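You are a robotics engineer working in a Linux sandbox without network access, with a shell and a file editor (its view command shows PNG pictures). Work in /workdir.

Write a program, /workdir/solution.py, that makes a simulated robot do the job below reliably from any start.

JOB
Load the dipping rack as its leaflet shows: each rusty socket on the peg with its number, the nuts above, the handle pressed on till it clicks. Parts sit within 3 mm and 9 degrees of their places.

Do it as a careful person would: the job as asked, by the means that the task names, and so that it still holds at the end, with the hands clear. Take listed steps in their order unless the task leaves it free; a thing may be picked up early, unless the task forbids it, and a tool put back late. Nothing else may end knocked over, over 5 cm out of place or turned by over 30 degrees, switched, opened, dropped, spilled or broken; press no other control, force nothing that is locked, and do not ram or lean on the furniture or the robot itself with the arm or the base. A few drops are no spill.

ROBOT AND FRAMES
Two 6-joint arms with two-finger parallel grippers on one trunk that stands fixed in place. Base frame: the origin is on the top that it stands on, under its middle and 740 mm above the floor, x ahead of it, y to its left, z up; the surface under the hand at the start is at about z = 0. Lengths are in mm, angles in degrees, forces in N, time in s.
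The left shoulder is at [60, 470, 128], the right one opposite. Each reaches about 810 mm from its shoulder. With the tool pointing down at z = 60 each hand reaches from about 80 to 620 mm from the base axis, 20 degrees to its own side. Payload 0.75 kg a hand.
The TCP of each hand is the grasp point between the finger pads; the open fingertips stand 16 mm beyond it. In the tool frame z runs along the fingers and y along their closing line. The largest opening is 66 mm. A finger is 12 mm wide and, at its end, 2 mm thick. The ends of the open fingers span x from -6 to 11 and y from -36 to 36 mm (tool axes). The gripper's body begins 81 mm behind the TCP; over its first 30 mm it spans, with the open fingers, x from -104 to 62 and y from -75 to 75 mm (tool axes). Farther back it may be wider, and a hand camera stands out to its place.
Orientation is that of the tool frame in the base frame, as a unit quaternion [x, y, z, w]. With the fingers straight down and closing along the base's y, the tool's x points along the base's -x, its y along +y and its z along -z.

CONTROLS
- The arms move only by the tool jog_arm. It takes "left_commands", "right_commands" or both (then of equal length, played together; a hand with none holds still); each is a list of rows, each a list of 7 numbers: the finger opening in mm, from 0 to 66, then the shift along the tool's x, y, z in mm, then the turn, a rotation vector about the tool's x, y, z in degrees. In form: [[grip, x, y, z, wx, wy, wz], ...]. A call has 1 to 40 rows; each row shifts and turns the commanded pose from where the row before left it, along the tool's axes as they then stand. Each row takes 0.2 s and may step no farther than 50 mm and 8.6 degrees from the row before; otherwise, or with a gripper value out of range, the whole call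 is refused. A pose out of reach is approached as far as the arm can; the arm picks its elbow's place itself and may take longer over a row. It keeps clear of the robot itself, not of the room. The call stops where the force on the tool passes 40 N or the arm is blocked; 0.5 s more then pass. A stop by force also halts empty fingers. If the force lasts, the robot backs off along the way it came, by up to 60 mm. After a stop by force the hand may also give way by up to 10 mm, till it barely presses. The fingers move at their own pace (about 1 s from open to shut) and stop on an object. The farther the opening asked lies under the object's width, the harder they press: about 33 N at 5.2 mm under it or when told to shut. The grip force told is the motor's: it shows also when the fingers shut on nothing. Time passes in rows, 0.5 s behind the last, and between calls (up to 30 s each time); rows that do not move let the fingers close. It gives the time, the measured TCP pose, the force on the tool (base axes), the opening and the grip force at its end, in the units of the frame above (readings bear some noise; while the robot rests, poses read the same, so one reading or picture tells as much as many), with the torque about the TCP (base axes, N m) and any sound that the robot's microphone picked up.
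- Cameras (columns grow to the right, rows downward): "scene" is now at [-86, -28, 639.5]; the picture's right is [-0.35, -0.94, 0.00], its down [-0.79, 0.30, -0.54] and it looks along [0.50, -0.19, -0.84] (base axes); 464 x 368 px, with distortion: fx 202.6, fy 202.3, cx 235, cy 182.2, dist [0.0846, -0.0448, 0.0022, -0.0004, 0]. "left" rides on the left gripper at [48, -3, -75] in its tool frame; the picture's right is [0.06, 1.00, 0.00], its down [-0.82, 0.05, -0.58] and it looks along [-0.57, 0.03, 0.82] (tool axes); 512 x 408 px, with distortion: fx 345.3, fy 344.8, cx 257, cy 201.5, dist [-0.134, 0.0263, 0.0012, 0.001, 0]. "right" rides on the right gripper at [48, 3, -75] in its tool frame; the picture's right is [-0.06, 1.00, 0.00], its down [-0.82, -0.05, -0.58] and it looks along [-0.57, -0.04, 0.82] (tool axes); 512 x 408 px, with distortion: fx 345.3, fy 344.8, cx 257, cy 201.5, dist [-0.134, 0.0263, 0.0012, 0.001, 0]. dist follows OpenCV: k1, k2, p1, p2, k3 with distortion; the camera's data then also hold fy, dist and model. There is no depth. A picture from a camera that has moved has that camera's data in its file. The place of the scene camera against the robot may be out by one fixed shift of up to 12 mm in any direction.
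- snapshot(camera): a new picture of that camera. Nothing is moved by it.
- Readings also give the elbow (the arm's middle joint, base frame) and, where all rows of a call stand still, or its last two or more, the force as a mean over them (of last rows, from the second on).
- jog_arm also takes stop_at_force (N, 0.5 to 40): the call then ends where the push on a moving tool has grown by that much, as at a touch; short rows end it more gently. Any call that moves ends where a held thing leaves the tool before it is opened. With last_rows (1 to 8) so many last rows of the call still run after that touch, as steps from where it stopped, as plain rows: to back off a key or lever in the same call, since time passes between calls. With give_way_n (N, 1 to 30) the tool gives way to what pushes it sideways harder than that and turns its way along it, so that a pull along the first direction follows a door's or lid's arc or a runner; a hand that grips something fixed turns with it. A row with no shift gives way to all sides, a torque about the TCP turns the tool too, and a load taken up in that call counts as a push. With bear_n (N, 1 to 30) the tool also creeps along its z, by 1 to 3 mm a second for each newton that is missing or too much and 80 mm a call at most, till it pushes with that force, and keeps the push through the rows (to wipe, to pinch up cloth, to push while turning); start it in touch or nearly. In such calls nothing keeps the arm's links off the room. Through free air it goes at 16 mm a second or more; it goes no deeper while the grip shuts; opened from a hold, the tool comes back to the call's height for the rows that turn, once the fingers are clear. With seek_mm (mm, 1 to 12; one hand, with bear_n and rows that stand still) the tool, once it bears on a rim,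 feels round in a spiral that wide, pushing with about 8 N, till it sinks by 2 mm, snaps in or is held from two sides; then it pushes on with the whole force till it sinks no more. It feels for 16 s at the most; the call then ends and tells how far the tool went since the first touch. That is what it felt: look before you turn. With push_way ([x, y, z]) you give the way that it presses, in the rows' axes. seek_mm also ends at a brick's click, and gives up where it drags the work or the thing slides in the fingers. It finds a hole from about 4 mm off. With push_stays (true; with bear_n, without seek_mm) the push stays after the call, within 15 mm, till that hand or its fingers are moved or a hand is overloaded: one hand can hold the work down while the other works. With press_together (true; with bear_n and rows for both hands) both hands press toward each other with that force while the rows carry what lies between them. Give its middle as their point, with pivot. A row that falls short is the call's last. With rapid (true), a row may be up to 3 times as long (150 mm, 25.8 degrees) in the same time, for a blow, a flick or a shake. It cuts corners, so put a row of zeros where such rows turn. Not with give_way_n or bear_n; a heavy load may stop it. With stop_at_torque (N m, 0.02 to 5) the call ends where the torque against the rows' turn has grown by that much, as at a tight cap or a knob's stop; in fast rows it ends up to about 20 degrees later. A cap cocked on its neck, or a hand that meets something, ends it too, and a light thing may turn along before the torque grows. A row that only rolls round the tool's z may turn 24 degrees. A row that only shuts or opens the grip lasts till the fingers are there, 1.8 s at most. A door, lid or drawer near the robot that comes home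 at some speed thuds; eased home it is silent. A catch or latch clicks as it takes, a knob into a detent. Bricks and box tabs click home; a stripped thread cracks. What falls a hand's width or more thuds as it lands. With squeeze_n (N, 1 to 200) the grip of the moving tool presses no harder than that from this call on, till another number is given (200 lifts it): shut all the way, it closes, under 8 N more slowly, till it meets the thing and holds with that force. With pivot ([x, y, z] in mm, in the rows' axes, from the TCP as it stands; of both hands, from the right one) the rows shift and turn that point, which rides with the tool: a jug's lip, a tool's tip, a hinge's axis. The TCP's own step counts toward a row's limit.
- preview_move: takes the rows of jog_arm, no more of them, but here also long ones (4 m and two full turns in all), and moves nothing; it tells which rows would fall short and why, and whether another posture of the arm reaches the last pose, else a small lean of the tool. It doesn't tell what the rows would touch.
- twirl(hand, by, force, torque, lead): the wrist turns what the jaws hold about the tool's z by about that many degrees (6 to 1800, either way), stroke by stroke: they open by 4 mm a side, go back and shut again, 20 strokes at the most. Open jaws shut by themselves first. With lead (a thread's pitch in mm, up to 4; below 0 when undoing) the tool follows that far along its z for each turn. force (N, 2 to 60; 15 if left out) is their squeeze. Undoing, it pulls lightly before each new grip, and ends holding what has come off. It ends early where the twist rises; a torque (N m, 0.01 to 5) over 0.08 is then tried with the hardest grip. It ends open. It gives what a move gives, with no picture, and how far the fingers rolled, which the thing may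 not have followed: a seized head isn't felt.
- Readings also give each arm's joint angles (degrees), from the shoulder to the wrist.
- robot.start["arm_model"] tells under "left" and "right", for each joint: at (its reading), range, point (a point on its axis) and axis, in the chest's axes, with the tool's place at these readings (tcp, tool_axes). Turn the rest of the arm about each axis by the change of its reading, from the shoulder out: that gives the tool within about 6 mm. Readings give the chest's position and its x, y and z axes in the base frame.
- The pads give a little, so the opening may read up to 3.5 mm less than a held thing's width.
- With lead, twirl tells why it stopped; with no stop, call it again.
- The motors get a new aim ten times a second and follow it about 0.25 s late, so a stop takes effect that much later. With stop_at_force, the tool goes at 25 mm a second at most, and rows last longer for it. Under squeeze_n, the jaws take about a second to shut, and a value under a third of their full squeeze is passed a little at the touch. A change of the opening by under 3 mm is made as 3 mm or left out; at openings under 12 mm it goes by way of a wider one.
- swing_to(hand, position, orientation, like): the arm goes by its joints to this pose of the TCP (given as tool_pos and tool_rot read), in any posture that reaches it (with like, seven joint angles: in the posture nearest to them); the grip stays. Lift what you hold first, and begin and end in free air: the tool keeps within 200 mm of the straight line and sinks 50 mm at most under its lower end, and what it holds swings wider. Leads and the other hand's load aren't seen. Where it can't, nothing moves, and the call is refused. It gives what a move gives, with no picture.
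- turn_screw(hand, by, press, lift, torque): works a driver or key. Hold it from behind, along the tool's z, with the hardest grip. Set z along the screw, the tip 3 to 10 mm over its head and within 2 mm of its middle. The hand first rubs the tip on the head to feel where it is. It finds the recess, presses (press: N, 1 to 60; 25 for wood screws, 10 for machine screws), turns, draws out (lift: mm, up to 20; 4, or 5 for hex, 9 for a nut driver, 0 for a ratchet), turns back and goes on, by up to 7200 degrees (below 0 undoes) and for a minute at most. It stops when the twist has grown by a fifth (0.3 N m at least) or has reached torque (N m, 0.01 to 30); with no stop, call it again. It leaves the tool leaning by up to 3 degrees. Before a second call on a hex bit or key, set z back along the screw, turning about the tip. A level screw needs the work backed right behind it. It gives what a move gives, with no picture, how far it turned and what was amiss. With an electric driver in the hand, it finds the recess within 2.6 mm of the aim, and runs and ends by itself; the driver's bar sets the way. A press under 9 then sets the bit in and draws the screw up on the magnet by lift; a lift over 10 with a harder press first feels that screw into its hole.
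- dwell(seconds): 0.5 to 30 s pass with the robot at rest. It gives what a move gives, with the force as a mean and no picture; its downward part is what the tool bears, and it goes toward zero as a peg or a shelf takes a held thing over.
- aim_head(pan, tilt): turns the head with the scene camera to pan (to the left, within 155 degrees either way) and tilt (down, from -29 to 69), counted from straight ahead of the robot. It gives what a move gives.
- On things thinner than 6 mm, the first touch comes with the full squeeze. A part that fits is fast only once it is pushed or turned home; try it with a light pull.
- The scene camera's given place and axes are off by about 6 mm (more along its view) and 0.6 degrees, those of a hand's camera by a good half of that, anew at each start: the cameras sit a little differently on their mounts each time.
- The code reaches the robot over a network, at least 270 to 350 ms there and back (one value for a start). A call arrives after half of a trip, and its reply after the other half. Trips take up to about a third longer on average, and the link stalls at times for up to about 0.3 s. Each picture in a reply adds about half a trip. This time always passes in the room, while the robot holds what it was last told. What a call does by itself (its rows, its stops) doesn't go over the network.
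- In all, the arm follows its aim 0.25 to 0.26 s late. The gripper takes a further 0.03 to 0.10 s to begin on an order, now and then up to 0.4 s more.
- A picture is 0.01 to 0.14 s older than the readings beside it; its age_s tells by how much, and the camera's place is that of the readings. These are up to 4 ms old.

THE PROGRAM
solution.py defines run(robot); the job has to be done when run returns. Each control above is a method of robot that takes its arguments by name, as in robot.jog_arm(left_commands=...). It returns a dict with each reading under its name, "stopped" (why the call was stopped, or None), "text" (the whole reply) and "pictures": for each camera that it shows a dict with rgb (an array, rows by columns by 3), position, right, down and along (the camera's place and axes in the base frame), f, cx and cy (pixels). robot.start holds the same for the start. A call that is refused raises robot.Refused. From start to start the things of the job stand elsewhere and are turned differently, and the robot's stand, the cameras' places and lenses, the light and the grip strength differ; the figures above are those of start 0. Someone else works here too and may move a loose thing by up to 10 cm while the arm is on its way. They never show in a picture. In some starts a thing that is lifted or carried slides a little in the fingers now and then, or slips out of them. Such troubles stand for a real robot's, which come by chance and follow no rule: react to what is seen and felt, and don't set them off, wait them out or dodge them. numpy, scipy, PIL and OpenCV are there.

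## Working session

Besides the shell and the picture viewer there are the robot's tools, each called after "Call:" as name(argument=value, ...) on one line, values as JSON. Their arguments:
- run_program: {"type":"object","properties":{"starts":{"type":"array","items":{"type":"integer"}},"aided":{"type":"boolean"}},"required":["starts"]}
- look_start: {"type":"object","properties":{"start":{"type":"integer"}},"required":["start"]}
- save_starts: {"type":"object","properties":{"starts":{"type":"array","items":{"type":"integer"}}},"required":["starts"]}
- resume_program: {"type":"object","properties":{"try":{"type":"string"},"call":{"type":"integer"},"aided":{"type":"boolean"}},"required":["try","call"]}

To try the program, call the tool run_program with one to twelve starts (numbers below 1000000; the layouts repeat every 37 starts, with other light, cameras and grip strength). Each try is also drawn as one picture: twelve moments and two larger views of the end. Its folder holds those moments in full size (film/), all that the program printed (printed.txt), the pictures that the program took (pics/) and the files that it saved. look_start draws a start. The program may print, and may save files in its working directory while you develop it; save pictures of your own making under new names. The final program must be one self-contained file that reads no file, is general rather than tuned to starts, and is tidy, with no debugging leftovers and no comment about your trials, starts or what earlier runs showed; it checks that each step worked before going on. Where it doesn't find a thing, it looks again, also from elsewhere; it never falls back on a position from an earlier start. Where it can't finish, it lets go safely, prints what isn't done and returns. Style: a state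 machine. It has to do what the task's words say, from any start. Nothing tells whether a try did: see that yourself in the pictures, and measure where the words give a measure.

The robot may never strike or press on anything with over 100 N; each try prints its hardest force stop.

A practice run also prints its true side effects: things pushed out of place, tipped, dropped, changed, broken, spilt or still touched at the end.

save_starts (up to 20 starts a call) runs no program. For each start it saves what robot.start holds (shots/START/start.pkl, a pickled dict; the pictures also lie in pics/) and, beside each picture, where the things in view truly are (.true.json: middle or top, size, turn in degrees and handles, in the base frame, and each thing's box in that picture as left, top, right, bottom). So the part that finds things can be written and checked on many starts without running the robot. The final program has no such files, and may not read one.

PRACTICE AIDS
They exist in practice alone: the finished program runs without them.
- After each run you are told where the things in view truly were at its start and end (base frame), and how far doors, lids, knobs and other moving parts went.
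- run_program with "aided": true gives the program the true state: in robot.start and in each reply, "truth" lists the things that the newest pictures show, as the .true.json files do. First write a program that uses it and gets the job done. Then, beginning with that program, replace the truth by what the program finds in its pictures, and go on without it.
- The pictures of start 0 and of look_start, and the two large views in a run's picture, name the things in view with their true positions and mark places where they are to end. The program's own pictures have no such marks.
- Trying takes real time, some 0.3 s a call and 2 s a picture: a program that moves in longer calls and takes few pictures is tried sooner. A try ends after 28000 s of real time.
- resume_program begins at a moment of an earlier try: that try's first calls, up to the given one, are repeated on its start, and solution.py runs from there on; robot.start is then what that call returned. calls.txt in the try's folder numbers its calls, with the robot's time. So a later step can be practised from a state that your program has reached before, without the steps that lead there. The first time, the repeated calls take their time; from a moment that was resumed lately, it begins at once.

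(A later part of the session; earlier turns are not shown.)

```bash
cd /workdir; cat src/g_rack.py src/h_bench.py
```

```text
# ---------------------------------------------------------------- the rack

POST_HEX, POST_TOP = 82.0, 95.0
BASE = prism(2 * BASE_RADIUS, -BASE_TOP, 0)
POST = [prism(14, 0, POST_HEX, 12), prism(8, POST_HEX, POST_TOP, 12)]
PEGS = [prism(9, 0, 10, 4) @ rz(-angle) + polar(PEG_CIRCLE, angle) for angle in PEG_ANGLES]
CALIBRATION_SPREAD = np.array([3, 3, 3, 0.3, 0.3, 0.3, 1, 0.5, 0.7, 3, 3, 3])


def find_base(picture):
    """The place of the brightest disc of the base's size that a scene picture shows in the work area."""
    view = View(picture, told_pose(picture))
    grid = np.stack(np.meshgrid(np.arange(0, 580, 3.0), np.arange(-480, 250, 3.0), BASE_TOP), -1)[:, :, 0]
    radius = 3 * norm(np.mgrid[-35:36, -35:36].T)
    disc, around = radius < BASE_RADIUS - 2, (radius > BASE_RADIUS) & (radius < BASE_RADIUS + 25)
    contrast = cv2.filter2D(sample(view.rgb, view.project(grid))[..., 2], -1, disc / disc.sum() - around / around.sum())
    inner = np.s_[35:-35, 35:-35]
    return grid[inner].reshape(-1, 3)[contrast[inner].argmax()]


def cut_off(pieces, z):
    """What stands higher than z of some pieces."""
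    return [np.c_[points[:, :2], np.maximum(points[:, 2], z)] for points in pieces if points[:, 2].max() > z + 1]


class Rack:
    """Where the rack stands and what is on it, and the calibration of both arms against its base.

    The rack's frame lies in the middle of the base's top. Once the deck is on, it turns with the deck.
    """

    def __init__(self, arms, centre):
        self.arms = arms
        self.pose = (centre, np.eye(3))
        self.sightings = []
        self.rings = np.zeros((6, 6))
        self.load = []
        self.twist = 0.0

    def numbers(self):
        """The socket number at each peg."""
        return [list(RINGS)[j] for j in linear_sum_assignment(self.rings, maximize=True)[1]]

    def loaded_pieces(self):
        return [piece for part in self.load for piece in part.pieces()]

    def pieces(self):
        return [apply(self.pose, piece) for piece in [BASE, *POST, *PEGS, *self.loaded_pieces()]]

    def sight(self, arm, view):
        """Adds a picture of the empty base to the calibration; tells whether it showed the base."""
        pose = match_holes(view, self.pose[0], 45)
        if pose is None:
            return False
        pose = (pose[0], pose[1] @ rz(-60 * round((heading(pose[1]) - heading(self.pose[1])) / 60)))
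        fit = fit_edges([view], lambda eye: base_edges(), GREY, pose, [30] * 3 + [10] * 3, (4, 3, 2))
        if fit.match < 0.5 or fit.seen < 0.45:
            return False
        self.rings += ring_strengths(view, fit.pose)
        edges = base_edges(self.numbers())
        fit = fit_edges([view], lambda eye: edges, GREY, fit.pose, [30] * 3 + [10] * 3, (2, 2))
        self.sightings.append((arm, view.q, compose(invert(view.pose), fit.pose)))
        self.calibrate()
        return True

    def calibrate(self):
        """Fits the base's pose and the arms' errors to all sightings; returns the share that disagree."""
        def misses(x):
            values = dict(zip(self.arms, x[4:].reshape(2, 12)))
            poses = [compose(arm.camera(q, values[arm]), seen) for arm, q, seen in self.sightings]
            return np.array([np.r_[(p - x[:3]) / 0.3, np.degrees(cv2.Rodrigues(R @ rz(-x[3]))[0][:, 0]) / 0.1]
                             for p, R in poses])

        x = np.r_[self.pose[0], heading(self.pose[1]), np.ravel([arm.calibration for arm in self.arms])]
        weights = np.ones((len(self.sightings), 1))
        for _ in range(3):
            x = minimise(lambda v: np.r_[(misses(v) * weights).ravel(), (v[2] - BASE_TOP) / 0.2,
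                                         (v[4:].reshape(2, 12) / CALIBRATION_SPREAD).ravel()], x, 1)
            weights = (1 + (misses(x) ** 2).sum(1, keepdims=True) / 20) ** -0.5
        self.pose = (x[:3], rz(x[3]))
        for arm, values in zip(self.arms, x[4:].reshape(2, 12)):
            arm.calibration = values
        return (weights < 0.4).mean()

    def plate(self):
        """The topmost plate: its height in the rack's frame, and its edges."""
        if all(part.kind is not DECK for part in self.load):
            return 0.0, base_edges(self.numbers())
        z = TUBE.height + DECK_TOP
        return z, Edges.join([circle(hole + UP * z, 3.05, 2, 12) for hole in HOLES]
                             + [circle(UP * z, DECK_RADIUS, 2, 120)])

    def measure(self, view, guess, z, edges, spread):
        """Fits the rack to the edges of its plate at height z, where nothing hides them.

        The deck tips on the post under an uneven load, so the pose is levelled about the deck's hub.
        """
        level, hub = (np.r_[guess[0][:2], BASE_TOP], rz(heading(guess[1]))), UP * (z + 8)
        view = copy(view)
        view.hide([apply(level, points) for points in cut_off(POST + self.loaded_pieces(), z)], 7)
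        lowered = edges.moved((-hub, np.eye(3)))
        fit = fit_edges([view], lambda eye: lowered, GREY, (level[0] + hub, level[1]), spread, (9, 6, 4, 2, 2))
        return Fit((fit.pose[0] - hub, rz(heading(fit.pose[1]))), fit.match, fit.seen)

    def follow(self, view):
        """Updates the rack's pose from a picture of its topmost plate; tells whether it was found."""
        z, edges = self.plate()
        spread = (6, 6, 1, *[1.0 if z else 0.2] * 2, 4)
        fit = self.measure(view, self.pose, z, edges, spread)
        top = None if fit.match > 0.6 and fit.seen > 0.12 else match_holes(view, self.pose[0] + UP * z, 110)
        if top:
            yaws = sorted(heading(top[1]) + 60 * np.arange(6), key=lambda yaw: abs(wrap(yaw - heading(self.pose[1]))))
            fit = best_of(self.measure(view, (top[0], rz(yaw)), z, edges, spread) for yaw in yaws[:1 if z else 6])
        if fit.match < 0.6 or fit.seen < 0.12:
            return False
        self.pose = fit.pose
        return True

    def gauge_twist(self, view):
        """Measures how far the deck is turned against the base, whose holes a slanting view shows."""
        holes = Edges.join([circle(hole, 3.05, 1, 12) for hole in HOLES])
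        spread = (0.3, 0.3, 0.3, 0.1, 0.1, 4)
        fit = best_of(self.measure(view, (self.pose[0], self.pose[1] @ rz(yaw)), 0, holes, spread) for yaw in (-4, 0, 4))
        if fit.match < 0.55 or fit.seen < 0.08:
            return False
        self.twist = wrap(heading(self.pose[1]) - heading(fit.pose[1]))
        return True

    def shows_seated(self, view, part, match):
        """Whether a picture shows a part at its pose in the rack's frame, with at least this match."""
        pose = compose(self.pose, part.pose)
        above = cut_off(POST, part.pose[0][2] + part.kind.height)
        nearer = [p for q in self.load for p in q.pieces() if q.pose[0][2] >= part.pose[0][2]
                  and norm(apply(self.pose, q.middle()) - view.pose[0]) < norm(pose[0] - view.pose[0])
                  and norm(q.pose[0] - part.pose[0]) > 20]
        view = copy(view)
        view.hide([apply(self.pose, points) for points in above + nearer])
        fit = fit_edges([view], part.kind.edges, GREY, pose, (1, 1, 2, 2, 2, 6), (5, 4, 3, 2, 2))
        shift, R = compose(invert(pose), fit.pose)
        square = part.kind is not NUT or abs(heading(R)) < 7
        return fit.match > match and fit.seen > 0.3 and abs(shift[2]) < 3.5 and lean(R) < 8 and square


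# ---------------------------------------------------------------- what stands on the table

CELL = 10.0
CELLS = np.stack(np.meshgrid(np.arange(-100, 800, CELL), np.arange(-800, 700, CELL), 0.0, indexing="ij"), -1)[:, :, 0]
OWN_PILLARS = np.r_[np.c_[OWN_AXES, [30, 70, 70], [700, 300, 300]], np.c_[OWN_AXES, [55, 100, 100], [80, 25, 25]]]
WORK_EDGES = (-500.0, 310.0)
NEAREST_WALL = -625.0
HEAP_SLOPE = 1.7
WIDE = 60.0


def block(xs, ys, zs):
    axes = [np.linspace(low, high, int((high - low) / 25) + 2) for low, high in (xs, ys, zs)]
    return np.stack(np.meshgrid(*axes), -1).reshape(-1, 3)


HAND_BODY = np.concatenate([block((-30, 30), (-75, 75), (-111, -81)), block((30, 65), (-22, 22), (-110, -64)),
                            block((-104, -30), (-30, 30), (-135, -99)), block((-40, 40), (-40, 40), (-230, -111))])


@lru_cache(maxsize=None)
def hand_points(gap):
    """Points over the fingers at this opening, and over the gripper's body, in the tool's frame."""
    fingers = [(2.5 + u * min(5 + 0.37 * s, 30), side * (gap / 2 + v * min(2 + 0.38 * s, 30)), FINGERTIP - s)
               for s in range(0, 97, 6) for u in np.linspace(-1, 1, 5) for v in (0, 1) for side in (1, -1)]
    return np.r_[fingers, HAND_BODY]


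def pillar(points):
    """The upright cylinder round some points: x, y, radius and top. Wide plates count as lower than they are."""
    centre = (points.min(0) + points.max(0))[:2] / 2
    radius = norm(points[:, :2] - centre).max()
    return *centre, radius, points[:, 2].max() - (8 if radius > WIDE else 0)


class Bench:
    """The loose parts, the rack with what is on it, and a map of where the table is bare."""

    def __init__(self, rack):
        self.rack = rack
        self.parts = []
        self.bare = np.zeros(CELLS.shape[:2], bool)
        self.covered = np.zeros(CELLS.shape[:2], bool)
        self.heaps = np.zeros(CELLS.shape[:2])
        self.wall = NEAREST_WALL
        self.tried = []

    def note(self, view, tint):
        """Takes in a hand camera's picture; returns the loose parts that it shows."""
        view = copy(view)
        view.hide(self.rack.pieces(), 9)
        names = colour_names(view, tint)
        shown = [self.enter(view, kind, fit) for kind, fit in spot(view, names)]
        pixels = view.project(CELLS)
        depth = (CELLS - view.pose[0]) @ view.pose[1][:, 2]
        seen = view.shows(pixels) & (depth > 30) & (depth < SIGHT)
        plain = np.isin(names, ("table", "shade")).astype(np.float32)
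        self.parts = [part for part in self.parts if part in shown or not self.is_gone(part, view, plain)]
        table = sample(plain, pixels) > 0.5
        self.bare |= seen & table
        self.covered |= seen & ~table
        for x, y, radius, _ in self.pillars(self.parts):
            self.bare |= norm(CELLS[..., :2] - (x, y)) < radius + CELL
        self.map_heaps()
        return shown

    def map_heaps(self):
        """Guesses the height of what covers the table; the leaflet leans back from a long, straight foot."""
        inward = CELL * cv2.distanceTransform((~self.bare).astype(np.uint8), cv2.DIST_L2, 3)
        foot = (self.covered & ~self.bare & (CELLS[..., 0] > 400)).astype(np.uint8)
        foot = cv2.erode(cv2.morphologyEx(foot, cv2.MORPH_CLOSE, np.ones((1, 7))), np.ones((1, 25)))
        behind = CELL * np.maximum.accumulate(cv2.dilate(foot, np.ones((1, 29)))).cumsum(0)
        self.heaps = HEAP_SLOPE * np.maximum((inward - 2 * CELL) * self.covered, np.minimum(behind - CELL, 160))
        self.wall = min(NEAREST_WALL, CELLS[0, (self.bare.sum(0) > 15).argmax(), 1] + 2 * CELL)

    def masked(self, view, parts):
        """A copy of the view in which these parts and all that stands on the rack's plates are hidden."""
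        pieces = [points for points in self.pieces(parts) if pillar(points)[2] < WIDE]
        z = self.rack.plate()[0]
        beside, over, plate = copy(view), copy(view), copy(view)
        beside.hide(pieces)
        over.hide(cut_off(pieces, BASE_TOP + z))
        plate.hide([apply(self.rack.pose, ring(2 * DECK_RADIUS, z))], 1)
        beside.hidden = np.where(plate.hidden, over.hidden, beside.hidden)
        return beside

    def unexplained(self, view, tint, kind, parts):
        """Places where a picture has a patch of a part's colour and size that is none of these parts."""
        view = self.masked(view, parts)
        for blob in blobs(colour_names(view, tint), kind.colour):
            place = view.on_plane(hull_centre(blob), 20)[0]
            if norm((place - self.rack.pose[0])[:2]) < BASE_RADIUS:
                place = view.on_plane(hull_centre(blob), 20 + self.rack.plate()[0])[0]
            distance = norm(place - view.pose[0])
            radius = np.sqrt(cv2.contourArea(blob) / np.pi) * distance / view.focal[0]
            if distance < SIGHT and place[1] < WORK_EDGES[1] and 0.4 < radius / kind.radius < 3:
                yield place

    def confirm(self, part, view):
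        """Measures a part anew, as far as a picture shows it; tells whether it may still be there."""
        view = self.masked(view, self.others(part))
        fit = best_of(fit_resting(view, part.kind, (part.pose[0] + shift, part.pose[1]), (8, 5, 3, 2, 2))
                      for shift in polar(np.array([0, 3, 3, 3, 3]), 90.0 * np.arange(5)))
        if fit.seen > 0.4 and fit.match > KNOWN_MATCH:
            part.pose = fit.pose
        return fit.seen <= 0.4 or fit.match > KNOWN_MATCH

    @staticmethod
    def is_gone(part, view, plain):
        """Whether a picture shows bare table where the part was."""
        points = apply(part.pose, 0.7 * part.kind.points + 0.3 * part.kind.middle)
        depth = (points - view.pose[0]) @ view.pose[1][:, 2]
        return 30 < depth.min() and depth.max() < SIGHT and sample(plain, view.project(points)).mean() > 0.8

    def enter(self, view, kind, fit):
        new = Part(kind, fit.pose)
        new.distance = norm(new.middle() - view.pose[0])
        for part in self.parts:
            if norm((part.middle() - new.middle())[:2]) < 17:
                if new.distance < max(part.distance, 230):
                    part.kind, part.pose, part.distance = kind, new.pose, new.distance
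                return part
        self.parts.append(new)
        return new

    def pieces(self, parts):
        return self.rack.pieces() + [piece for part in parts for piece in part.pieces()]

    def others(self, part):
        return [other for other in self.parts if other is not part]

    def pillars(self, parts):
        return np.array([pillar(points) for points in self.pieces(parts)])

    def obstacles(self, without=None):
        """A function that tells how far some points stay from each obstacle."""
        pillars, heaps = np.r_[self.pillars(self.others(without)), OWN_PILLARS], self.heaps

        def room(points):
            near = pillars[norm(pillars[:, :2] - points[:, :2].mean(0)) < pillars[:, 2] + 220]
            apart = np.maximum(norm(points[:, None, :2] - near[:, :2]) - near[:, 2], points[:, 2:] - near[:, 3])
            cell = np.clip(np.round((points - CELLS[0, 0])[:, :2] / CELL).astype(int), 0, np.subtract(heaps.shape, 1))
            under = heaps[cell[:, 0], cell[:, 1]]
            above = np.where(under > 0, (points[:, 2] - under) / 2, np.inf)
            return np.r_[apart.min(0), above.min(), points[:, 1].min() - self.wall]

        return room

    def free_spots(self, radius, without=None):
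        """Places on the table with nothing within the radius."""
        free = cv2.distanceTransform(self.bare.astype(np.uint8), cv2.DIST_L2, 3) * CELL > radius
        free &= (CELLS[..., 1] > WORK_EDGES[0]) & (CELLS[..., 1] < WORK_EDGES[1] - radius)
        spots = CELLS[::2, ::2][free[::2, ::2]]
        pillars = self.pillars(self.others(without))
        return spots[(norm(spots[:, None, :2] - pillars[:, :2]) - pillars[:, 2]).min(1) > radius]
```

```bash
cd /workdir; cat src/i_plan.py
```

```text
# ---------------------------------------------------------------- planning

LIFT = 50.0
PLAY = 16.0
SEAT_PLAY = 6.0
SWEET_RADIUS = 420.0


@dataclass
class Slot:
    """A part's place on the rack, with the heights above it where it meets its close fit and where it is free."""
    kind: Kind
    pose: tuple
    rim: float
    free: float


def leaflet(numbers):
    """The places in the leaflet's order, in the rack's frame."""
    def on_peg(angle, z):
        return polar(PEG_CIRCLE, angle, z), rz(angle)

    def on_post(kind, z, yaw=0):
        return Slot(kind, (UP * z, rz(yaw)), (POST_TOP if kind is HANDLE else POST_HEX) - z, POST_TOP - z)

    peg_of = dict(zip(numbers, PEG_ANGLES))
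    deck = TUBE.height
    return [on_post(TUBE, 0),
            *(Slot(kind, on_peg(peg_of[kind.number], 0), 10, 10) for kind in SOCKETS),
            on_post(DECK, deck),
            *(Slot(NUT, on_peg(angle, deck + DECK_TOP), 16, 16) for angle in PEG_ANGLES),
            on_post(COLLAR, deck + DECK.height),
            on_post(HANDLE, POST_HEX, peg_of[12])]


@dataclass
class Grasp:
    """An arm's grip: the part's pose in the tool's frame, its width there and the lean to put it down with."""
    arm: Arm
    hold: tuple
    width: float
    lean: float = 0.0

    def tool(self, pose):
        return compose(pose, invert(self.hold))

    def gap(self, play):
        return round(min(self.width + play, OPEN))

    def holds(self):
        return self.arm.gap > self.width - 7.5

    def allowed(self, pose):
        tool = self.tool(pose)
        return self.arm.allows([backed_off(tool), tool, raised(tool, LIFT)], self.gap(PLAY))

    def by_ends(self):
        return abs(self.hold[1][1, 2]) > 0.5


def facing(R):
    """The way the hand's camera faces."""
    return bearing(R[:, 1]) - 90


def tilt(R):
    return 180 - lean(R)


def backed_off(pose):
    """Where the hand waits, and looks, before it takes hold."""
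    return pose[0] - 30 * pose[1][:, 2] + (LIFT - 30) * UP, pose[1]


class Planner:
    """Chooses grips and places for the table as it stands now."""

    def __init__(self, bench, part):
        self.bench, self.part, self.kind = bench, part, part.kind
        self.room = bench.obstacles(part)

    def cost(self, grasp, tool, above):
        """How awkward a tool pose is, with the poses above it that lead there; infinite where it can't be had."""
        margin = min(grasp.arm.margin(pose) for pose in (tool, *above))
        if margin < 0 or apply(tool, HAND_BODY)[:, 2].min() < 10:
            return np.inf
        room = self.room(apply(tool, hand_points(grasp.gap(SEAT_PLAY))))
        if room.min() < 1:
            return np.inf
        tried = sum(norm(p - tool[0]) < 12 and norm(turn_vector(R.T @ tool[1])) < 20 for p, R in self.bench.tried)
        return (np.maximum(16 - room, 0) ** 2).sum() / 20 + max(18 - margin, 0) ** 2 / 25 + 10 * tried

    def grips(self, pose):
        """Ways to close on the part: the point between the pads, the camera's yaw and the width."""
        kind, R = self.kind, pose[1]
        if kind is HANDLE and lean(R) > 45 and abs(R[2, 0]) < 0.4:
            width, height = HANDLE_BAR
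            return [(apply(pose, UP * height), bearing(R[:, 0]) + yaw, width) for yaw in (90, 270)]
        point = apply(pose, UP * (kind.grip_height if lean(R) < 45 or kind is HANDLE else kind.height / 2))
        if abs(R[2, 2]) > 0.97:
            yaws = bearing(R[:, 0]) + np.arange(0, 360, 180 if kind is HANDLE else 15)
        else:
            yaws = bearing(R[:, 2]) + np.arange(0, 360, 90 if abs(R[2, 2]) < 0.35 and kind is not HANDLE else 180)
        if len(kind.pieces) > 1:
            return [(point, yaw, kind.width) for yaw in yaws]
        return [(point, yaw, np.ptp(kind.points @ R.T @ polar(1, yaw + 90))) for yaw in yaws]

    def grasps(self, arms, pose, pitches):
        """The grasps that the arms can make, as pairs of cost and grasp, the best first."""
        found = []
        floor = apply(pose, self.kind.points)[:, 2].min()
        for arm, (point, yaw, width), pitch in product(arms, self.grips(pose), pitches):
            R = hand_turn(yaw, pitch)
            tool = (point - R @ PAD, R)
            tool = raised(tool, max(0, floor + 2 - apply(tool, hand_points(30))[:20, 2].min()))
            grasp = Grasp(arm, compose(invert(tool), pose), width)
            cost = self.cost(grasp, tool, (raised(tool, LIFT), backed_off(tool)))
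            cost += abs(pitch) / 4 + (wrap(yaw - bearing(pose[0] - arm.shoulder)) / 60) ** 2
            cost += 10 * (self.kind is NUT and width > NUT.width + 1)
            found.append((cost, grasp, tool))
        for cost, grasp, tool in sorted(found, key=lambda item: item[0])[:60]:
            if cost < np.inf and self.room(apply(backed_off(tool), hand_points(OPEN))).min() > 3:
                if pose is not self.part.pose or grasp.allowed(pose):
                    yield cost, grasp

    def seat(self, grasp, slot):
        """The best of the slot's equal poses for this grasp, in the rack's frame, after its cost."""
        rack, options = self.bench.rack, []
        for twist in range(0, 360, 90 if self.kind.number else self.kind.period or 20):
            seat = (slot.pose[0], slot.pose[1] @ rz(twist - (rack.twist if self.kind is HANDLE else 0)))
            tool = grasp.tool(compose(rack.pose, seat))
            inward = rack.pose[0] - (tool[0] if norm(seat[0][:2]) > 1 else grasp.arm.shoulder)
            cost = self.cost(grasp, tool, [raised(tool, slot.free + 30)])
            options.append((cost + (wrap(facing(tool[1]) - bearing(inward)) / 35) ** 2, seat))
        return min(options, key=lambda option: option[0])

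    def play(self, grasp, tool):
        """The widest opening beyond the part's width that leaves as much room outside the fingers as inside."""
        for play in range(round(PLAY), round(SEAT_PLAY), -2):
            fingers = apply(tool, hand_points(grasp.gap(play))[:-len(HAND_BODY)])
            if self.room(fingers[fingers[:, 2] > fingers[:, 2].min() + 3]).min() > play / 2:
                return play
        return SEAT_PLAY

    def direct(self, arm, pose, slot):
        """The best grasp with which the arm can take the part straight to its slot, if any."""
        best = (60, None)
        for cost, grasp in self.grasps([arm], pose, (0, 12, -12)) if lean(pose[1]) < 45 else []:
            if cost >= best[0]:
                break
            if grasp.width < self.kind.width + 1:
                best = min(best, (cost + self.seat(grasp, slot)[0], grasp), key=lambda item: item[0])
        return best[1]

    def rests(self, grasp, near, goal):
        """Poses in which the held part can be put down with the grasp's lean, handy for the goal arm first."""
        axis = grasp.hold[1][:, 2]
        inner = np.degrees(np.arctan2(axis[0], -axis[2]))
        pitch = 0 if grasp.by_ends() else min((wrap(side * grasp.lean - inner) for side in (1, -1)), key=abs)
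        if grasp.lean == 0 and abs(pitch) > 45:
            pitch -= np.sign(pitch) * min(abs(pitch) - 45, 9)
        if abs(pitch) > 58:
            return
        spots = self.bench.free_spots(self.kind.radius + 28, self.part)
        reach = norm((spots - grasp.arm.shoulder)[:, :2])
        order = abs(norm((spots - goal.shoulder)[:, :2]) - SWEET_RADIUS) + norm((spots - near)[:, :2]) / 3
        order += 2 * np.maximum(reach - 540, 0) + 2 * np.maximum(OWN_SPACE - norm(spots[:, None, :2] - OWN_AXES), 0).max(1)
        for place in spots[np.argsort(order)][:60]:
            options = []
            for yaw in range(0, 360, 15):
                pose = rested(self.kind, hand_turn(yaw, pitch) @ grasp.hold[1], place)
                tool = grasp.tool(pose)
                cost = self.cost(grasp, tool, (raised(tool, LIFT), backed_off(tool)))
                options.append((cost + (wrap(yaw - bearing(place - grasp.arm.shoulder)) / 90) ** 2, pose))
            yield from (pose for cost, pose in sorted(options, key=lambda option: option[0]) if cost < 20)

    def righting(self, arm, pose, goal):
        """A grasp that turns a part a quarter of the way round towards standing, if any."""
        for cost, grasp in self.grasps([arm], pose, (-40, 42)):
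            grasp.lean = 0 if lean(pose[1]) < 135 else 90
            if cost < 30 and not grasp.by_ends() and any(self.rests(grasp, pose[0], goal)):
                return grasp
        return None

    def handy_rests(self, grasp, near, goal, slot):
        """Resting poses from which the goal arm can go on with the part."""
        for pose in islice(self.rests(grasp, near, goal), 60):
            if self.direct(goal, pose, slot) if grasp.lean < 45 else self.righting(goal, pose, goal):
                yield pose

    def relay(self, arms, pose, goal, slot):
        """A grasp that brings the part, standing or lying as it is, to where the goal arm can go on."""
        for _, grasp in islice(self.grasps(arms, pose, (0, 12, -12, 24, -24, 36, -36)), 20):
            leans = (0, HANDLE_LEAN if self.kind is HANDLE else 90, 180)
            grasp.lean = min(leans, key=lambda angle: abs(angle - lean(pose[1])))
            if any(self.handy_rests(grasp, pose[0], goal, slot)):
                return grasp
        return None


def route(arm, goal, body, room):
    """Joint vectors that take the hand and its load up, over to the goal and down, as low as is safe."""
    def lifted(pose, height, forward):
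        up = max(0, height - apply(pose, body)[:, 2].min())
        position = pose[0] + [np.clip(260 - pose[0][0], 0, forward), 0, up]
        outward = polar(10, bearing(position - arm.shoulder))
        poses = ((position + n * outward, pose[1]) for n in sorted(range(-25, 15), key=abs))
        return next((arm.joints(pose) for pose in poses if arm.margin(pose) >= 0), None)

    def clearance(a, b):
        swept = (apply(arm.tool(q), body) for q in [a, *arm.between(a, b, 15)])
        return min(min(room(points).min(), points[:, 2].min()) for points in swept)

    start, best = arm.tool(), (-np.inf, None)
    for height, forward in product((55, 80, 110, 140, 180, 230), (0, 70, 160)):
        corners = [arm.q, lifted(start, height, 0), lifted(start, height, forward),
                   lifted(goal, height, forward), lifted(goal, height, 0), arm.joints(goal)]
        if any(q is None for q in corners):
            continue
        legs = [clearance(a, b) for a, b in zip(corners, corners[1:])]
        clear = min(legs.pop(2), 4 * min(legs) + 12)
        best = max(best, (clear, corners), key=lambda item: item[0])
        if clear > 22:
            break
    if best[0] < 3:
        raise Trouble(f"the {arm.side} arm has no clear way")
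    corners = best[1]
    return [q for a, b in zip(corners, corners[1:]) if abs(b - a).max() > 0.01 for q in (b, b)][:-1]
```

```bash
cd /workdir; cat src/j_job.py
```

```text
# ---------------------------------------------------------------- the job

CALIBRATION_LOOKS = {
    "right": [(50, -15, 0, 260), (0, 0, 8, 300), (-50, -15, -8, 240), (-95, -5, 0, 300), (20, -10, -10, 250),
              (80, 5, 10, 330), (130, -15, -8, 240), (200, -15, 0, 250), (100, -10, 0, 240)],
    "left": [(-65, 5, 0, 290), (-100, 10, 8, 300), (-130, 10, 10, 330), (-65, 20, -8, 380), (-30, 10, -10, 330),
             (-65, -5, 0, 330)]}
HEAD_AIMS = [(-20, 57), (-35, 50), (-5, 50), (-20, 65)]
NUDGES = np.concatenate([polar(radius, np.arange(0, 360, 30.0)) for radius in (0, 0.6, 1.2, 1.8, 2.4)])
MOST_MISSES = 7
GRIP_PRESS, TOP_PRESS = 25.0, 35.0
NUT_PLAY = 0.8
MOST_SETBACKS, MOST_STEPS = 14, 150


class Job:
    """The state machine: each state is a method that does one step, checks it and returns the next state."""

    def __init__(self, robot):
        self.robot = robot
        self.arms = self.right, self.left = Arm(robot, "right"), Arm(robot, "left")
        self.rack = self.bench = self.slots = None
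        self.part = self.grasp = self.seat = self.purpose = None
        self.holding = self.felt = self.searched = False
        self.misses = []
        self.out = set(self.arms)
        self.steps = self.setbacks = self.alignments = 0

    def run(self):
        state = self.locate
        while state:
            self.steps += 1
            try:
                state = state()
            except (Trouble, self.robot.Refused) as trouble:
                self.count_setback(trouble)
                state = self.recover
            if state and (self.setbacks >= MOST_SETBACKS or self.steps >= MOST_STEPS):
                state = self.give_up

    def count_setback(self, reason):
        print("Setback:", reason)
        self.setbacks += 1

    @property
    def slot(self):
        return self.slots[len(self.rack.load)]

    # ---- moves and looks that several states share

    def body(self, arm):
        """Points over the hand and what it holds, in the tool's frame."""
        points = hand_points(round(arm.gap))
        if self.holding and self.grasp.arm is arm:
            points = np.r_[points, apply(self.grasp.hold, self.part.kind.points[::3])]
        return points

    def move(self, arm, goal):
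        arm.through(route(arm, goal, self.body(arm), self.bench.obstacles()), 45)

    def park(self, arm):
        if arm in self.out:
            self.move(arm, (np.array([350, 380 * arm.sign, 210]), hand_turn(-20 * arm.sign)))
            self.out.remove(arm)

    def travel(self, arm, goal):
        self.park(self.left if arm is self.right else self.right)
        self.out.add(arm)
        self.move(arm, goal)

    def look_at(self, target, arms, distance, pitch, yaw=None):
        """Has the first of the arms that can do so take a picture of a place; returns the arm and the view."""
        room = self.bench.obstacles()
        for arm in arms:
            wish = bearing(target - arm.shoulder) if yaw is None else yaw
            ways = [(t, p) for t in range(-180, 180, 30) for p in (0, 10, -10, 20, -20, -30)]
            for twist, tip in sorted(ways, key=lambda way: abs(way[0]) + 4 * abs(way[1])):
                pose = arm.aimed(target, hand_turn(wish + twist, pitch + tip), distance)
                if arm.margin(pose) > 3 and room(apply(pose, self.body(arm))).min() > 20 and arm.allows([pose], OPEN):
                    self.travel(arm, pose)
                    return arm, arm.look()
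        return None, None

    def by_reach(self, place):
        return sorted(self.arms, key=lambda arm: norm(place - arm.shoulder) > 600)

    def scan(self, places):
        """Looks down on one place after another; yields the arm and its view."""
        for place in places:
            nearer = min(self.arms, key=lambda arm: norm(place - arm.shoulder))
            arm, view = self.look_at(place, [nearer], 290, -28, 0)
            if view:
                self.bench.note(view, arm.tint)
                yield arm, view

    def rack_views(self):
        """Slanting views of the rack from one side after another; each has updated its pose."""
        for yaw in heading(self.rack.pose[1]) + np.array([30, 90, -30, 150]):
            view = self.look_at(self.rack.pose[0] + UP * 25, [self.right], 320 if self.holding else 260, 20, yaw)[1]
            if view and self.holding:
                view.hide(Part(self.part.kind, compose(view.tool, self.grasp.hold)).pieces())
            if view and self.rack.follow(view):
                yield view

    def loose(self, kind):
        return [part for part in self.bench.parts if part.kind is kind]

    def missing(self, kind):
        return sum(slot.kind is kind for slot in self.slots[len(self.rack.load):]) - len(self.loose(kind))

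    def trusted(self):
        """The loose parts of which no more have been seen than there are."""
        return [part for part in self.bench.parts if self.missing(part.kind) >= 0]

    def look_closely(self, part):
        """Measures a part from close by, a lying socket from one end; forgets it if no side shows it."""
        arms, axis = self.by_reach(part.pose[0]), part.pose[1][:, 2]
        yaw, twists = bearing(part.pose[0] - arms[0].shoulder) + 60 * wrap(self.setbacks, 3), (0, 60, -60)
        if part.kind.number and abs(axis[2]) < 0.5:
            yaw, twists = yaw + wrap(bearing(axis) - yaw, 180), (0, 30, -30)
        for twist in twists:
            if part in self.bench.parts:
                arm, view = self.look_at(part.middle(), arms, 250 if part.kind is DECK else 200, 0, yaw + twist)
                part.distance = np.inf
                if view and part in self.bench.note(view, arm.tint):
                    return view
        self.bench.parts = self.bench.others(part)
        return None

    def stray_at(self, place, kind):
        """Looks at a place from four sides for a part that has fallen on or against something."""
        arm, views = self.by_reach(place)[0], []
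        for yaw in bearing(place - arm.shoulder) + np.array([-135, -45, 45, 135]):
            view = self.look_at(place, [arm], 220, -10, yaw)[1]
            if view:
                views.append(view)
                if norm(place - self.rack.pose[0]) < BASE_RADIUS + 40:
                    self.rack.follow(view)
        known = self.trusted()
        views = [self.bench.masked(view, known) for view in views]
        fit = fit_stray(views, arm.tint, kind, place, self.bench.pillars(known)) if len(views) > 1 else None
        return Part(kind, fit.pose) if fit and fit.match > STRAY_MATCH else None

    def check_hold(self):
        """Measures how the part lies in the grip; returns the picture, with the hand and the part masked."""
        arm, kind = self.grasp.arm, self.part.kind
        if not self.grasp.holds():
            raise Trouble(f"the {kind.name} is not in the grip")
        view = arm.look()
        fit = fit_held(view, kind, self.grasp.hold)
        if fit.match > HELD_MATCH:
            self.grasp.hold = turned_like(kind, fit.pose, self.grasp.hold)
        elif self.purpose == self.carry:
            raise Trouble(f"the {kind.name} does not show clearly in the grip")
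        self.part.pose = compose(view.tool, self.grasp.hold)
        view.hide_fingers(arm.gap)
        view.hide(self.part.pieces())
        return view

    def tool_over_seat(self, height):
        return self.grasp.tool(raised(compose(self.rack.pose, self.seat), height))

    def take(self):
        """Goes down from just above the part and closes the fingers on it."""
        part, grasp, arm = self.part, self.grasp, self.grasp.arm
        tool = grasp.tool(part.pose)
        back = backed_off(tool)[0] - tool[0]
        arm.fingers(grasp.gap(Planner(self.bench, part).play(grasp, tool)))
        arm.line((tool[0] + 0.6 * back, tool[1]))
        if arm.creep((tool[0] + 0.12 * back, tool[1]), 10, back / norm(back)) and arm.creep(tool, 4, back / norm(back)):
            arm.centre(tool, 1.3)
        miss = arm.miss(tool)
        if norm(miss[:2]) > 4.5 or not -10 < miss[2] < min(part.kind.height / 3, 6.5):
            raise Trouble(f"the hand did not get down to the {part.kind.name}")
        arm.fingers(0)
        if not grasp.holds() or arm.gap > grasp.width + 2.5:
            raise Trouble(f"the fingers did not close on the {part.kind.name}")
        hold = compose(invert(arm.tool()), part.pose)
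        grasp.hold = (hold[0] - [0, apply(hold, part.kind.middle)[1], 0], hold[1])

    def push_home(self, lowest, hardest):
        """Presses down harder and harder, till the handle clicks or the hand reaches a height or a force."""
        arm = self.right
        with suppress(Stopped):
            for _ in range(25):
                if not arm.clicked and norm(arm.force) < hardest and arm.tool()[0][2] > lowest:
                    arm.push(-2 * UP)

    def rise(self, arm):
        """Lifts the hand and its load straight up, till they are clear of the rack or of the table."""
        points = apply(arm.tool(), self.body(arm))
        over_rack = norm((arm.tool()[0] - self.rack.pose[0])[:2]) < BASE_RADIUS
        short = (BASE_TOP + POST_TOP + 12 if over_rack else LIFT) - points[:, 2].min()
        if short > 3:
            arm.line(raised(arm.tool(), short))

    def let_go(self, play, away):
        arm = self.grasp.arm
        arm.fingers(self.grasp.gap(play))
        self.holding = False
        arm.line(away)
        arm.fingers(OPEN)

    # ---- states

    def locate(self):
        """Finds the base in the scene picture."""
        picture = self.robot.start["pictures"]["scene"]
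        if self.setbacks:
            for arm in self.arms:
                self.park(arm)
            pan, tilt = HEAD_AIMS[self.setbacks % len(HEAD_AIMS)]
            self.robot.aim_head(pan=pan, tilt=tilt)
            picture = self.robot.snapshot(camera="scene")["pictures"]["scene"]
        self.rack = Rack(self.arms, find_base(picture))
        self.bench = Bench(self.rack)
        return self.calibrate

    def calibrate(self):
        """Shows the base to each hand camera from many sides."""
        for arm in self.arms:
            arm.calibration = np.zeros(12)
        for arm in self.arms:
            tints = []
            for yaw, pitch, roll, distance in CALIBRATION_LOOKS[arm.side]:
                poses = (arm.aimed(self.rack.pose[0], hand_turn(yaw, pitch + more / 8, roll), distance + more)
                         for more in range(0, 100, 15))
                pose = next((pose for pose in poses if arm.margin(pose) > 0), None)
                if pose:
                    self.travel(arm, pose)
                    view = arm.look()
                    if self.rack.sight(arm, view):
                        view.pose = arm.camera(view.q, arm.calibration)
                        tints.append(table_tint(view, self.rack.pose[0]))
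            if len(tints) < len(CALIBRATION_LOOKS[arm.side]) * 0.6:
                raise Trouble(f"the {arm.side} camera did not see the base often enough")
            arm.tint = np.median(tints, 0)
        if self.rack.calibrate() > 0.15:
            raise Trouble("the pictures of the base do not agree")
        self.slots = leaflet(self.rack.numbers())
        return self.survey

    def survey(self):
        """Looks over the whole table."""
        list(self.scan(sweep(0)))
        return self.choose

    def choose(self):
        """Takes up the next place on the leaflet and picks a part for it."""
        if len(self.rack.load) == len(self.slots):
            return self.press
        parts = self.loose(self.slot.kind)
        if not parts or self.missing(self.slot.kind) > 0 and not self.searched:
            return self.search
        self.part = min(parts, key=lambda part: norm(part.middle() - self.rack.pose[0]))
        return self.inspect

    def search(self):
        """Looks for a missing part: round where it last was, on the rack and all over the table."""
        kind, bench = self.slot.kind, self.bench
        for part in [part for part in bench.parts if self.missing(part.kind) < 0]:
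            self.look_closely(part)
        if self.missing(kind) <= 0:
            return self.choose
        places, visited = [self.rack.pose[0], *sweep(self.setbacks + 1)], []
        if self.part and self.part.kind is kind:
            last = self.part.middle() * [1, 1, 0]
            places = [last, *(last + polar(90, np.arange(45, 360, 90.0))), *places]
        for arm, view in self.scan(places):
            if self.missing(kind) <= 0:
                return self.choose
            for place in bench.unexplained(view, arm.tint, kind, self.trusted()):
                if any(norm(place - other) < 30 for other in visited):
                    continue
                visited.append(place)
                stray = self.stray_at(place, kind)
                if stray:
                    self.part = stray
                    bench.parts = [part for part in bench.parts if norm(part.middle() - stray.middle()) > 12] + [stray]
                    return self.plan_shift
        self.searched = True
        raise Trouble(f"the {kind.name} is not to be seen")

    def inspect(self):
        """Makes sure of the part's kind and pose."""
        part, kind = self.part, self.part.kind
        view = self.look_closely(part)
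        if not view or part.kind is not kind:
            raise Trouble(f"the {kind.name} is not where it was")
        if lean(part.pose[1]) < 45:
            part.pose = by_label(view, kind, part.pose)
        return self.plan

    def plan(self):
        """Chooses a grasp that takes the part straight to the rack, if there is one."""
        self.grasp = Planner(self.bench, self.part).direct(self.right, self.part.pose, self.slot)
        self.purpose = self.carry
        return self.pick if self.grasp else self.plan_shift

    def plan_shift(self):
        """Chooses a grasp for standing the part up or for bringing it to a better place."""
        planner, pose = Planner(self.bench, self.part), self.part.pose
        self.grasp = planner.righting(self.right, pose, self.right) if lean(pose[1]) > 45 else None
        self.grasp = self.grasp or planner.relay(self.arms, pose, self.right, self.slot)
        self.purpose = self.set_down
        if not self.grasp:
            raise Trouble(f"the {self.part.kind.name} cannot be taken where it is")
        return self.pick

    def pick(self):
        """Looks once more from just above, takes the part and lifts it."""
        part, grasp, arm = self.part, self.grasp, self.grasp.arm
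        self.bench.tried.append(grasp.tool(part.pose))
        self.travel(arm, backed_off(grasp.tool(part.pose)))
        if not self.bench.confirm(part, arm.look()):
            raise Trouble(f"the {part.kind.name} is not where it was")
        self.take()
        self.bench.parts.remove(part)
        self.holding, self.felt, self.misses = True, False, []
        self.rise(arm)
        self.check_hold()
        return self.purpose

    def set_down(self):
        """Puts the held part on a free spot of the table from which the right arm can go on."""
        part, grasp, arm = self.part, self.grasp, self.grasp.arm
        planner, near = Planner(self.bench, part), arm.tool()[0]
        self.seat, self.purpose = None, self.set_down
        for grasp.lean in (grasp.lean, 0, 90, 180):
            poses = chain(planner.handy_rests(grasp, near, self.right, self.slot), planner.rests(grasp, near, arm))
            pose = next(filter(grasp.allowed, islice(poses, 80)), None)
            if pose:
                break
        else:
            raise Trouble(f"there is no room to put the {part.kind.name} down")
        self.bench.tried.append(grasp.tool(pose))
        self.travel(arm, raised(grasp.tool(pose), LIFT))
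        self.check_hold()
        tool = grasp.tool(pose)
        arm.line(raised(tool, 18))
        if arm.creep(raised(tool, 4), 7):
            arm.creep(raised(tool, -2), 2.5)
        if arm.miss(tool)[2] > 4 + self.setbacks:
            raise Trouble(f"the {part.kind.name} did not get down to the table")
        part.pose = rested(part.kind, pose[1], apply(pose, part.kind.middle))
        self.bench.parts.append(part)
        self.let_go(PLAY, backed_off(arm.tool()))
        return self.inspect

    def carry(self):
        """Brings the held part over its place, and measures it and the rack there."""
        arm, slot = self.right, self.slot
        for _ in range(4):
            cost, self.seat = Planner(self.bench, self.part).seat(self.grasp, slot)
            if cost == np.inf:
                raise Trouble(f"the {slot.kind.name} lies too far askew in the grip")
            goal = self.tool_over_seat(slot.free + 13)
            if norm(arm.miss(goal)[:2]) > 8 or norm(arm.miss(goal)[3:]) > 12:
                self.travel(arm, raised(goal, 14))
            arm.line(goal)
            if not self.rack.follow(self.check_hold()) and slot.kind is not DECK:
                return self.find_rack
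            if norm(arm.miss(self.tool_over_seat(0))[:2]) < 5:
                return self.insert
        raise Trouble(f"the {slot.kind.name} does not come to rest over its place")

    def find_rack(self):
        """Looks for the rack from farther off."""
        self.count_setback("the rack is not where it was")
        if next(self.rack_views(), None) is None:
            raise Trouble("the rack is not to be seen")
        return self.carry

    def insert(self):
        """Feels the part down on to its seat; where it is held up, lifts it for another try."""
        arm, slot = self.right, self.slot
        arm.clicked = False
        p, R = self.tool_over_seat(0)
        seat = (p + likeliest_nudge(self.misses), R)
        if arm.creep(raised(seat, slot.rim + 3), 5):
            arm.centre(raised(seat, slot.rim + 3), 0.6)
            all(arm.creep(raised(seat, height), step) for height, step in ((slot.rim - 5, 2.5), (4, 6), (-1.5, 2.5)))
        miss = arm.miss((p, R))[:3]
        if slot.kind is HANDLE and miss[2] < slot.rim - 7:
            self.push_home(p[2] - 2.5, GRIP_PRESS)
            return self.release
        if miss[2] < 2.5:
            return self.release
        self.misses.append(miss * [1, 1, 0])
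        arm.line(raised(arm.tool(), slot.free + 13 - miss[2]))
        if len(self.misses) >= MOST_MISSES:
            raise Trouble(f"the {slot.kind.name} does not go on")
        return self.carry

    def release(self):
        """Lets go of the part on the rack and rises clear of it."""
        self.felt, tool = True, self.right.tool()
        top = BASE_TOP + max(POST_TOP, self.seat[0][2] + self.part.kind.height)
        self.let_go(Planner(self.bench, self.part).play(self.grasp, tool), raised(tool, top + 12 + FINGERTIP - tool[0][2]))
        return self.verify

    def verify(self):
        """Checks in a picture, or else in some from other sides, that the part sits in its place."""
        rack, placed = self.rack, Part(self.slot.kind, self.seat)
        view = self.right.look()
        rack.load.append(placed)
        try:
            views = chain([view] if rack.follow(view) else [], self.rack_views())
            if not any(rack.shows_seated(view, placed, KNOWN_MATCH if self.felt else STRAY_MATCH) for view in views):
                self.seat = None
                raise Trouble(f"the {placed.kind.name} does not sit in its place")
        except Trouble:
            rack.load.pop()
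            raise
        self.part, self.seat, self.searched, self.bench.tried = None, None, False, []
        self.steps = self.setbacks = 0
        return self.align if placed.kind is NUT and self.slot.kind is COLLAR else self.choose

    def align(self):
        """Turns the deck back by its last nut where its play on the post has let it wander."""
        arm, rack = self.right, self.rack
        if not any(rack.gauge_twist(view) for view in self.rack_views()):
            return self.choose
        if abs(rack.twist) < 2 or self.alignments >= 3:
            return self.choose
        self.alignments += 1
        self.seat = rack.load.pop().pose
        self.part = Part(NUT, compose(rack.pose, self.seat))
        self.grasp = Planner(self.bench, self.part).direct(arm, self.part.pose, self.slot)
        if self.grasp:
            self.travel(arm, backed_off(self.tool_over_seat(0)))
            self.take()
            rack.pose = (rack.pose[0], rack.pose[1] @ rz(-rack.twist - np.sign(rack.twist) * NUT_PLAY))
            arm.line(self.tool_over_seat(0))
            arm.centre(self.tool_over_seat(0), 0.6)
        return self.release if self.grasp else self.verify

    def press(self):
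        """Where the handle has not clicked in the grip, presses on its bar with shut fingers."""
        arm = self.right
        if arm.clicked:
            return self.finish
        top = compose(self.rack.pose, raised(self.rack.load[-1].pose, HANDLE.height))
        R = hand_turn(facing(arm.tool()[1]))
        tool = (top[0] - R @ [PAD[0], 0, FINGERTIP], R)
        arm.line(raised(tool, 22))
        arm.fingers(0)
        arm.line(raised(tool, 10))
        arm.centre(raised(tool, 7), 0.8)
        arm.creep(tool, 3)
        self.push_home(tool[0][2] - 5, TOP_PRESS)
        arm.line(raised(tool, 22))
        arm.fingers(OPEN)
        if not arm.clicked:
            raise Trouble("the handle did not click")
        return self.finish

    def recover(self):
        """Gets the hands clear after a setback, and takes the job up again."""
        if self.slots is None:
            return self.locate
        for arm in self.arms:
            arm.forget_lag()
        if self.holding and self.grasp.holds():
            self.rise(self.grasp.arm)
            return self.set_down
        if self.holding:
            self.holding, self.part.pose = False, compose(self.grasp.arm.tool(), self.grasp.hold)
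        for arm in self.out:
            if arm.grip < OPEN:
                arm.fingers(max(arm.grip, arm.gap + SEAT_PLAY))
            self.rise(arm)
            arm.fingers(OPEN)
        return self.verify if self.seat else self.choose

    def give_up(self):
        """Puts down what is held, draws the hands back and tells what is left."""
        with suppress(Trouble, self.robot.Refused):
            if self.holding and self.recover() == self.set_down:
                self.set_down()
        for arm in self.arms:
            with suppress(Trouble, self.robot.Refused):
                self.park(arm)
        left = [slot.kind.name for slot in self.slots[len(self.rack.load):]] if self.slots else ["all parts"]
        print("Not done:", ", ".join(left) or "the handle's click")

    def finish(self):
        for arm in self.arms:
            self.park(arm)
        print("The rack is loaded.")


def likeliest_nudge(misses):
    """The offset from the measured place that is most likely to fit, given those that did not."""
    odds = np.exp(-0.5 * (norm(NUDGES) / 0.9) ** 2)
    for miss in misses:
        odds = odds * (1 - 0.85 * np.exp(-0.5 * (norm(NUDGES - miss) / 0.8) ** 2))
    return NUDGES[odds.argmax()]


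def sweep(number):
    """Places to look at that cover the table in front of the robot; each number gives other ones."""
    shift = polar(45, 115.0 * number) if number else np.zeros(3)
    rows = np.arange(320.0, -560, -120)
    return [np.array([x, y, 0]) + shift for i, y in enumerate(rows) for x in (170, 420)[::(-1) ** i]]


def run(robot):
    Job(robot).run()
```

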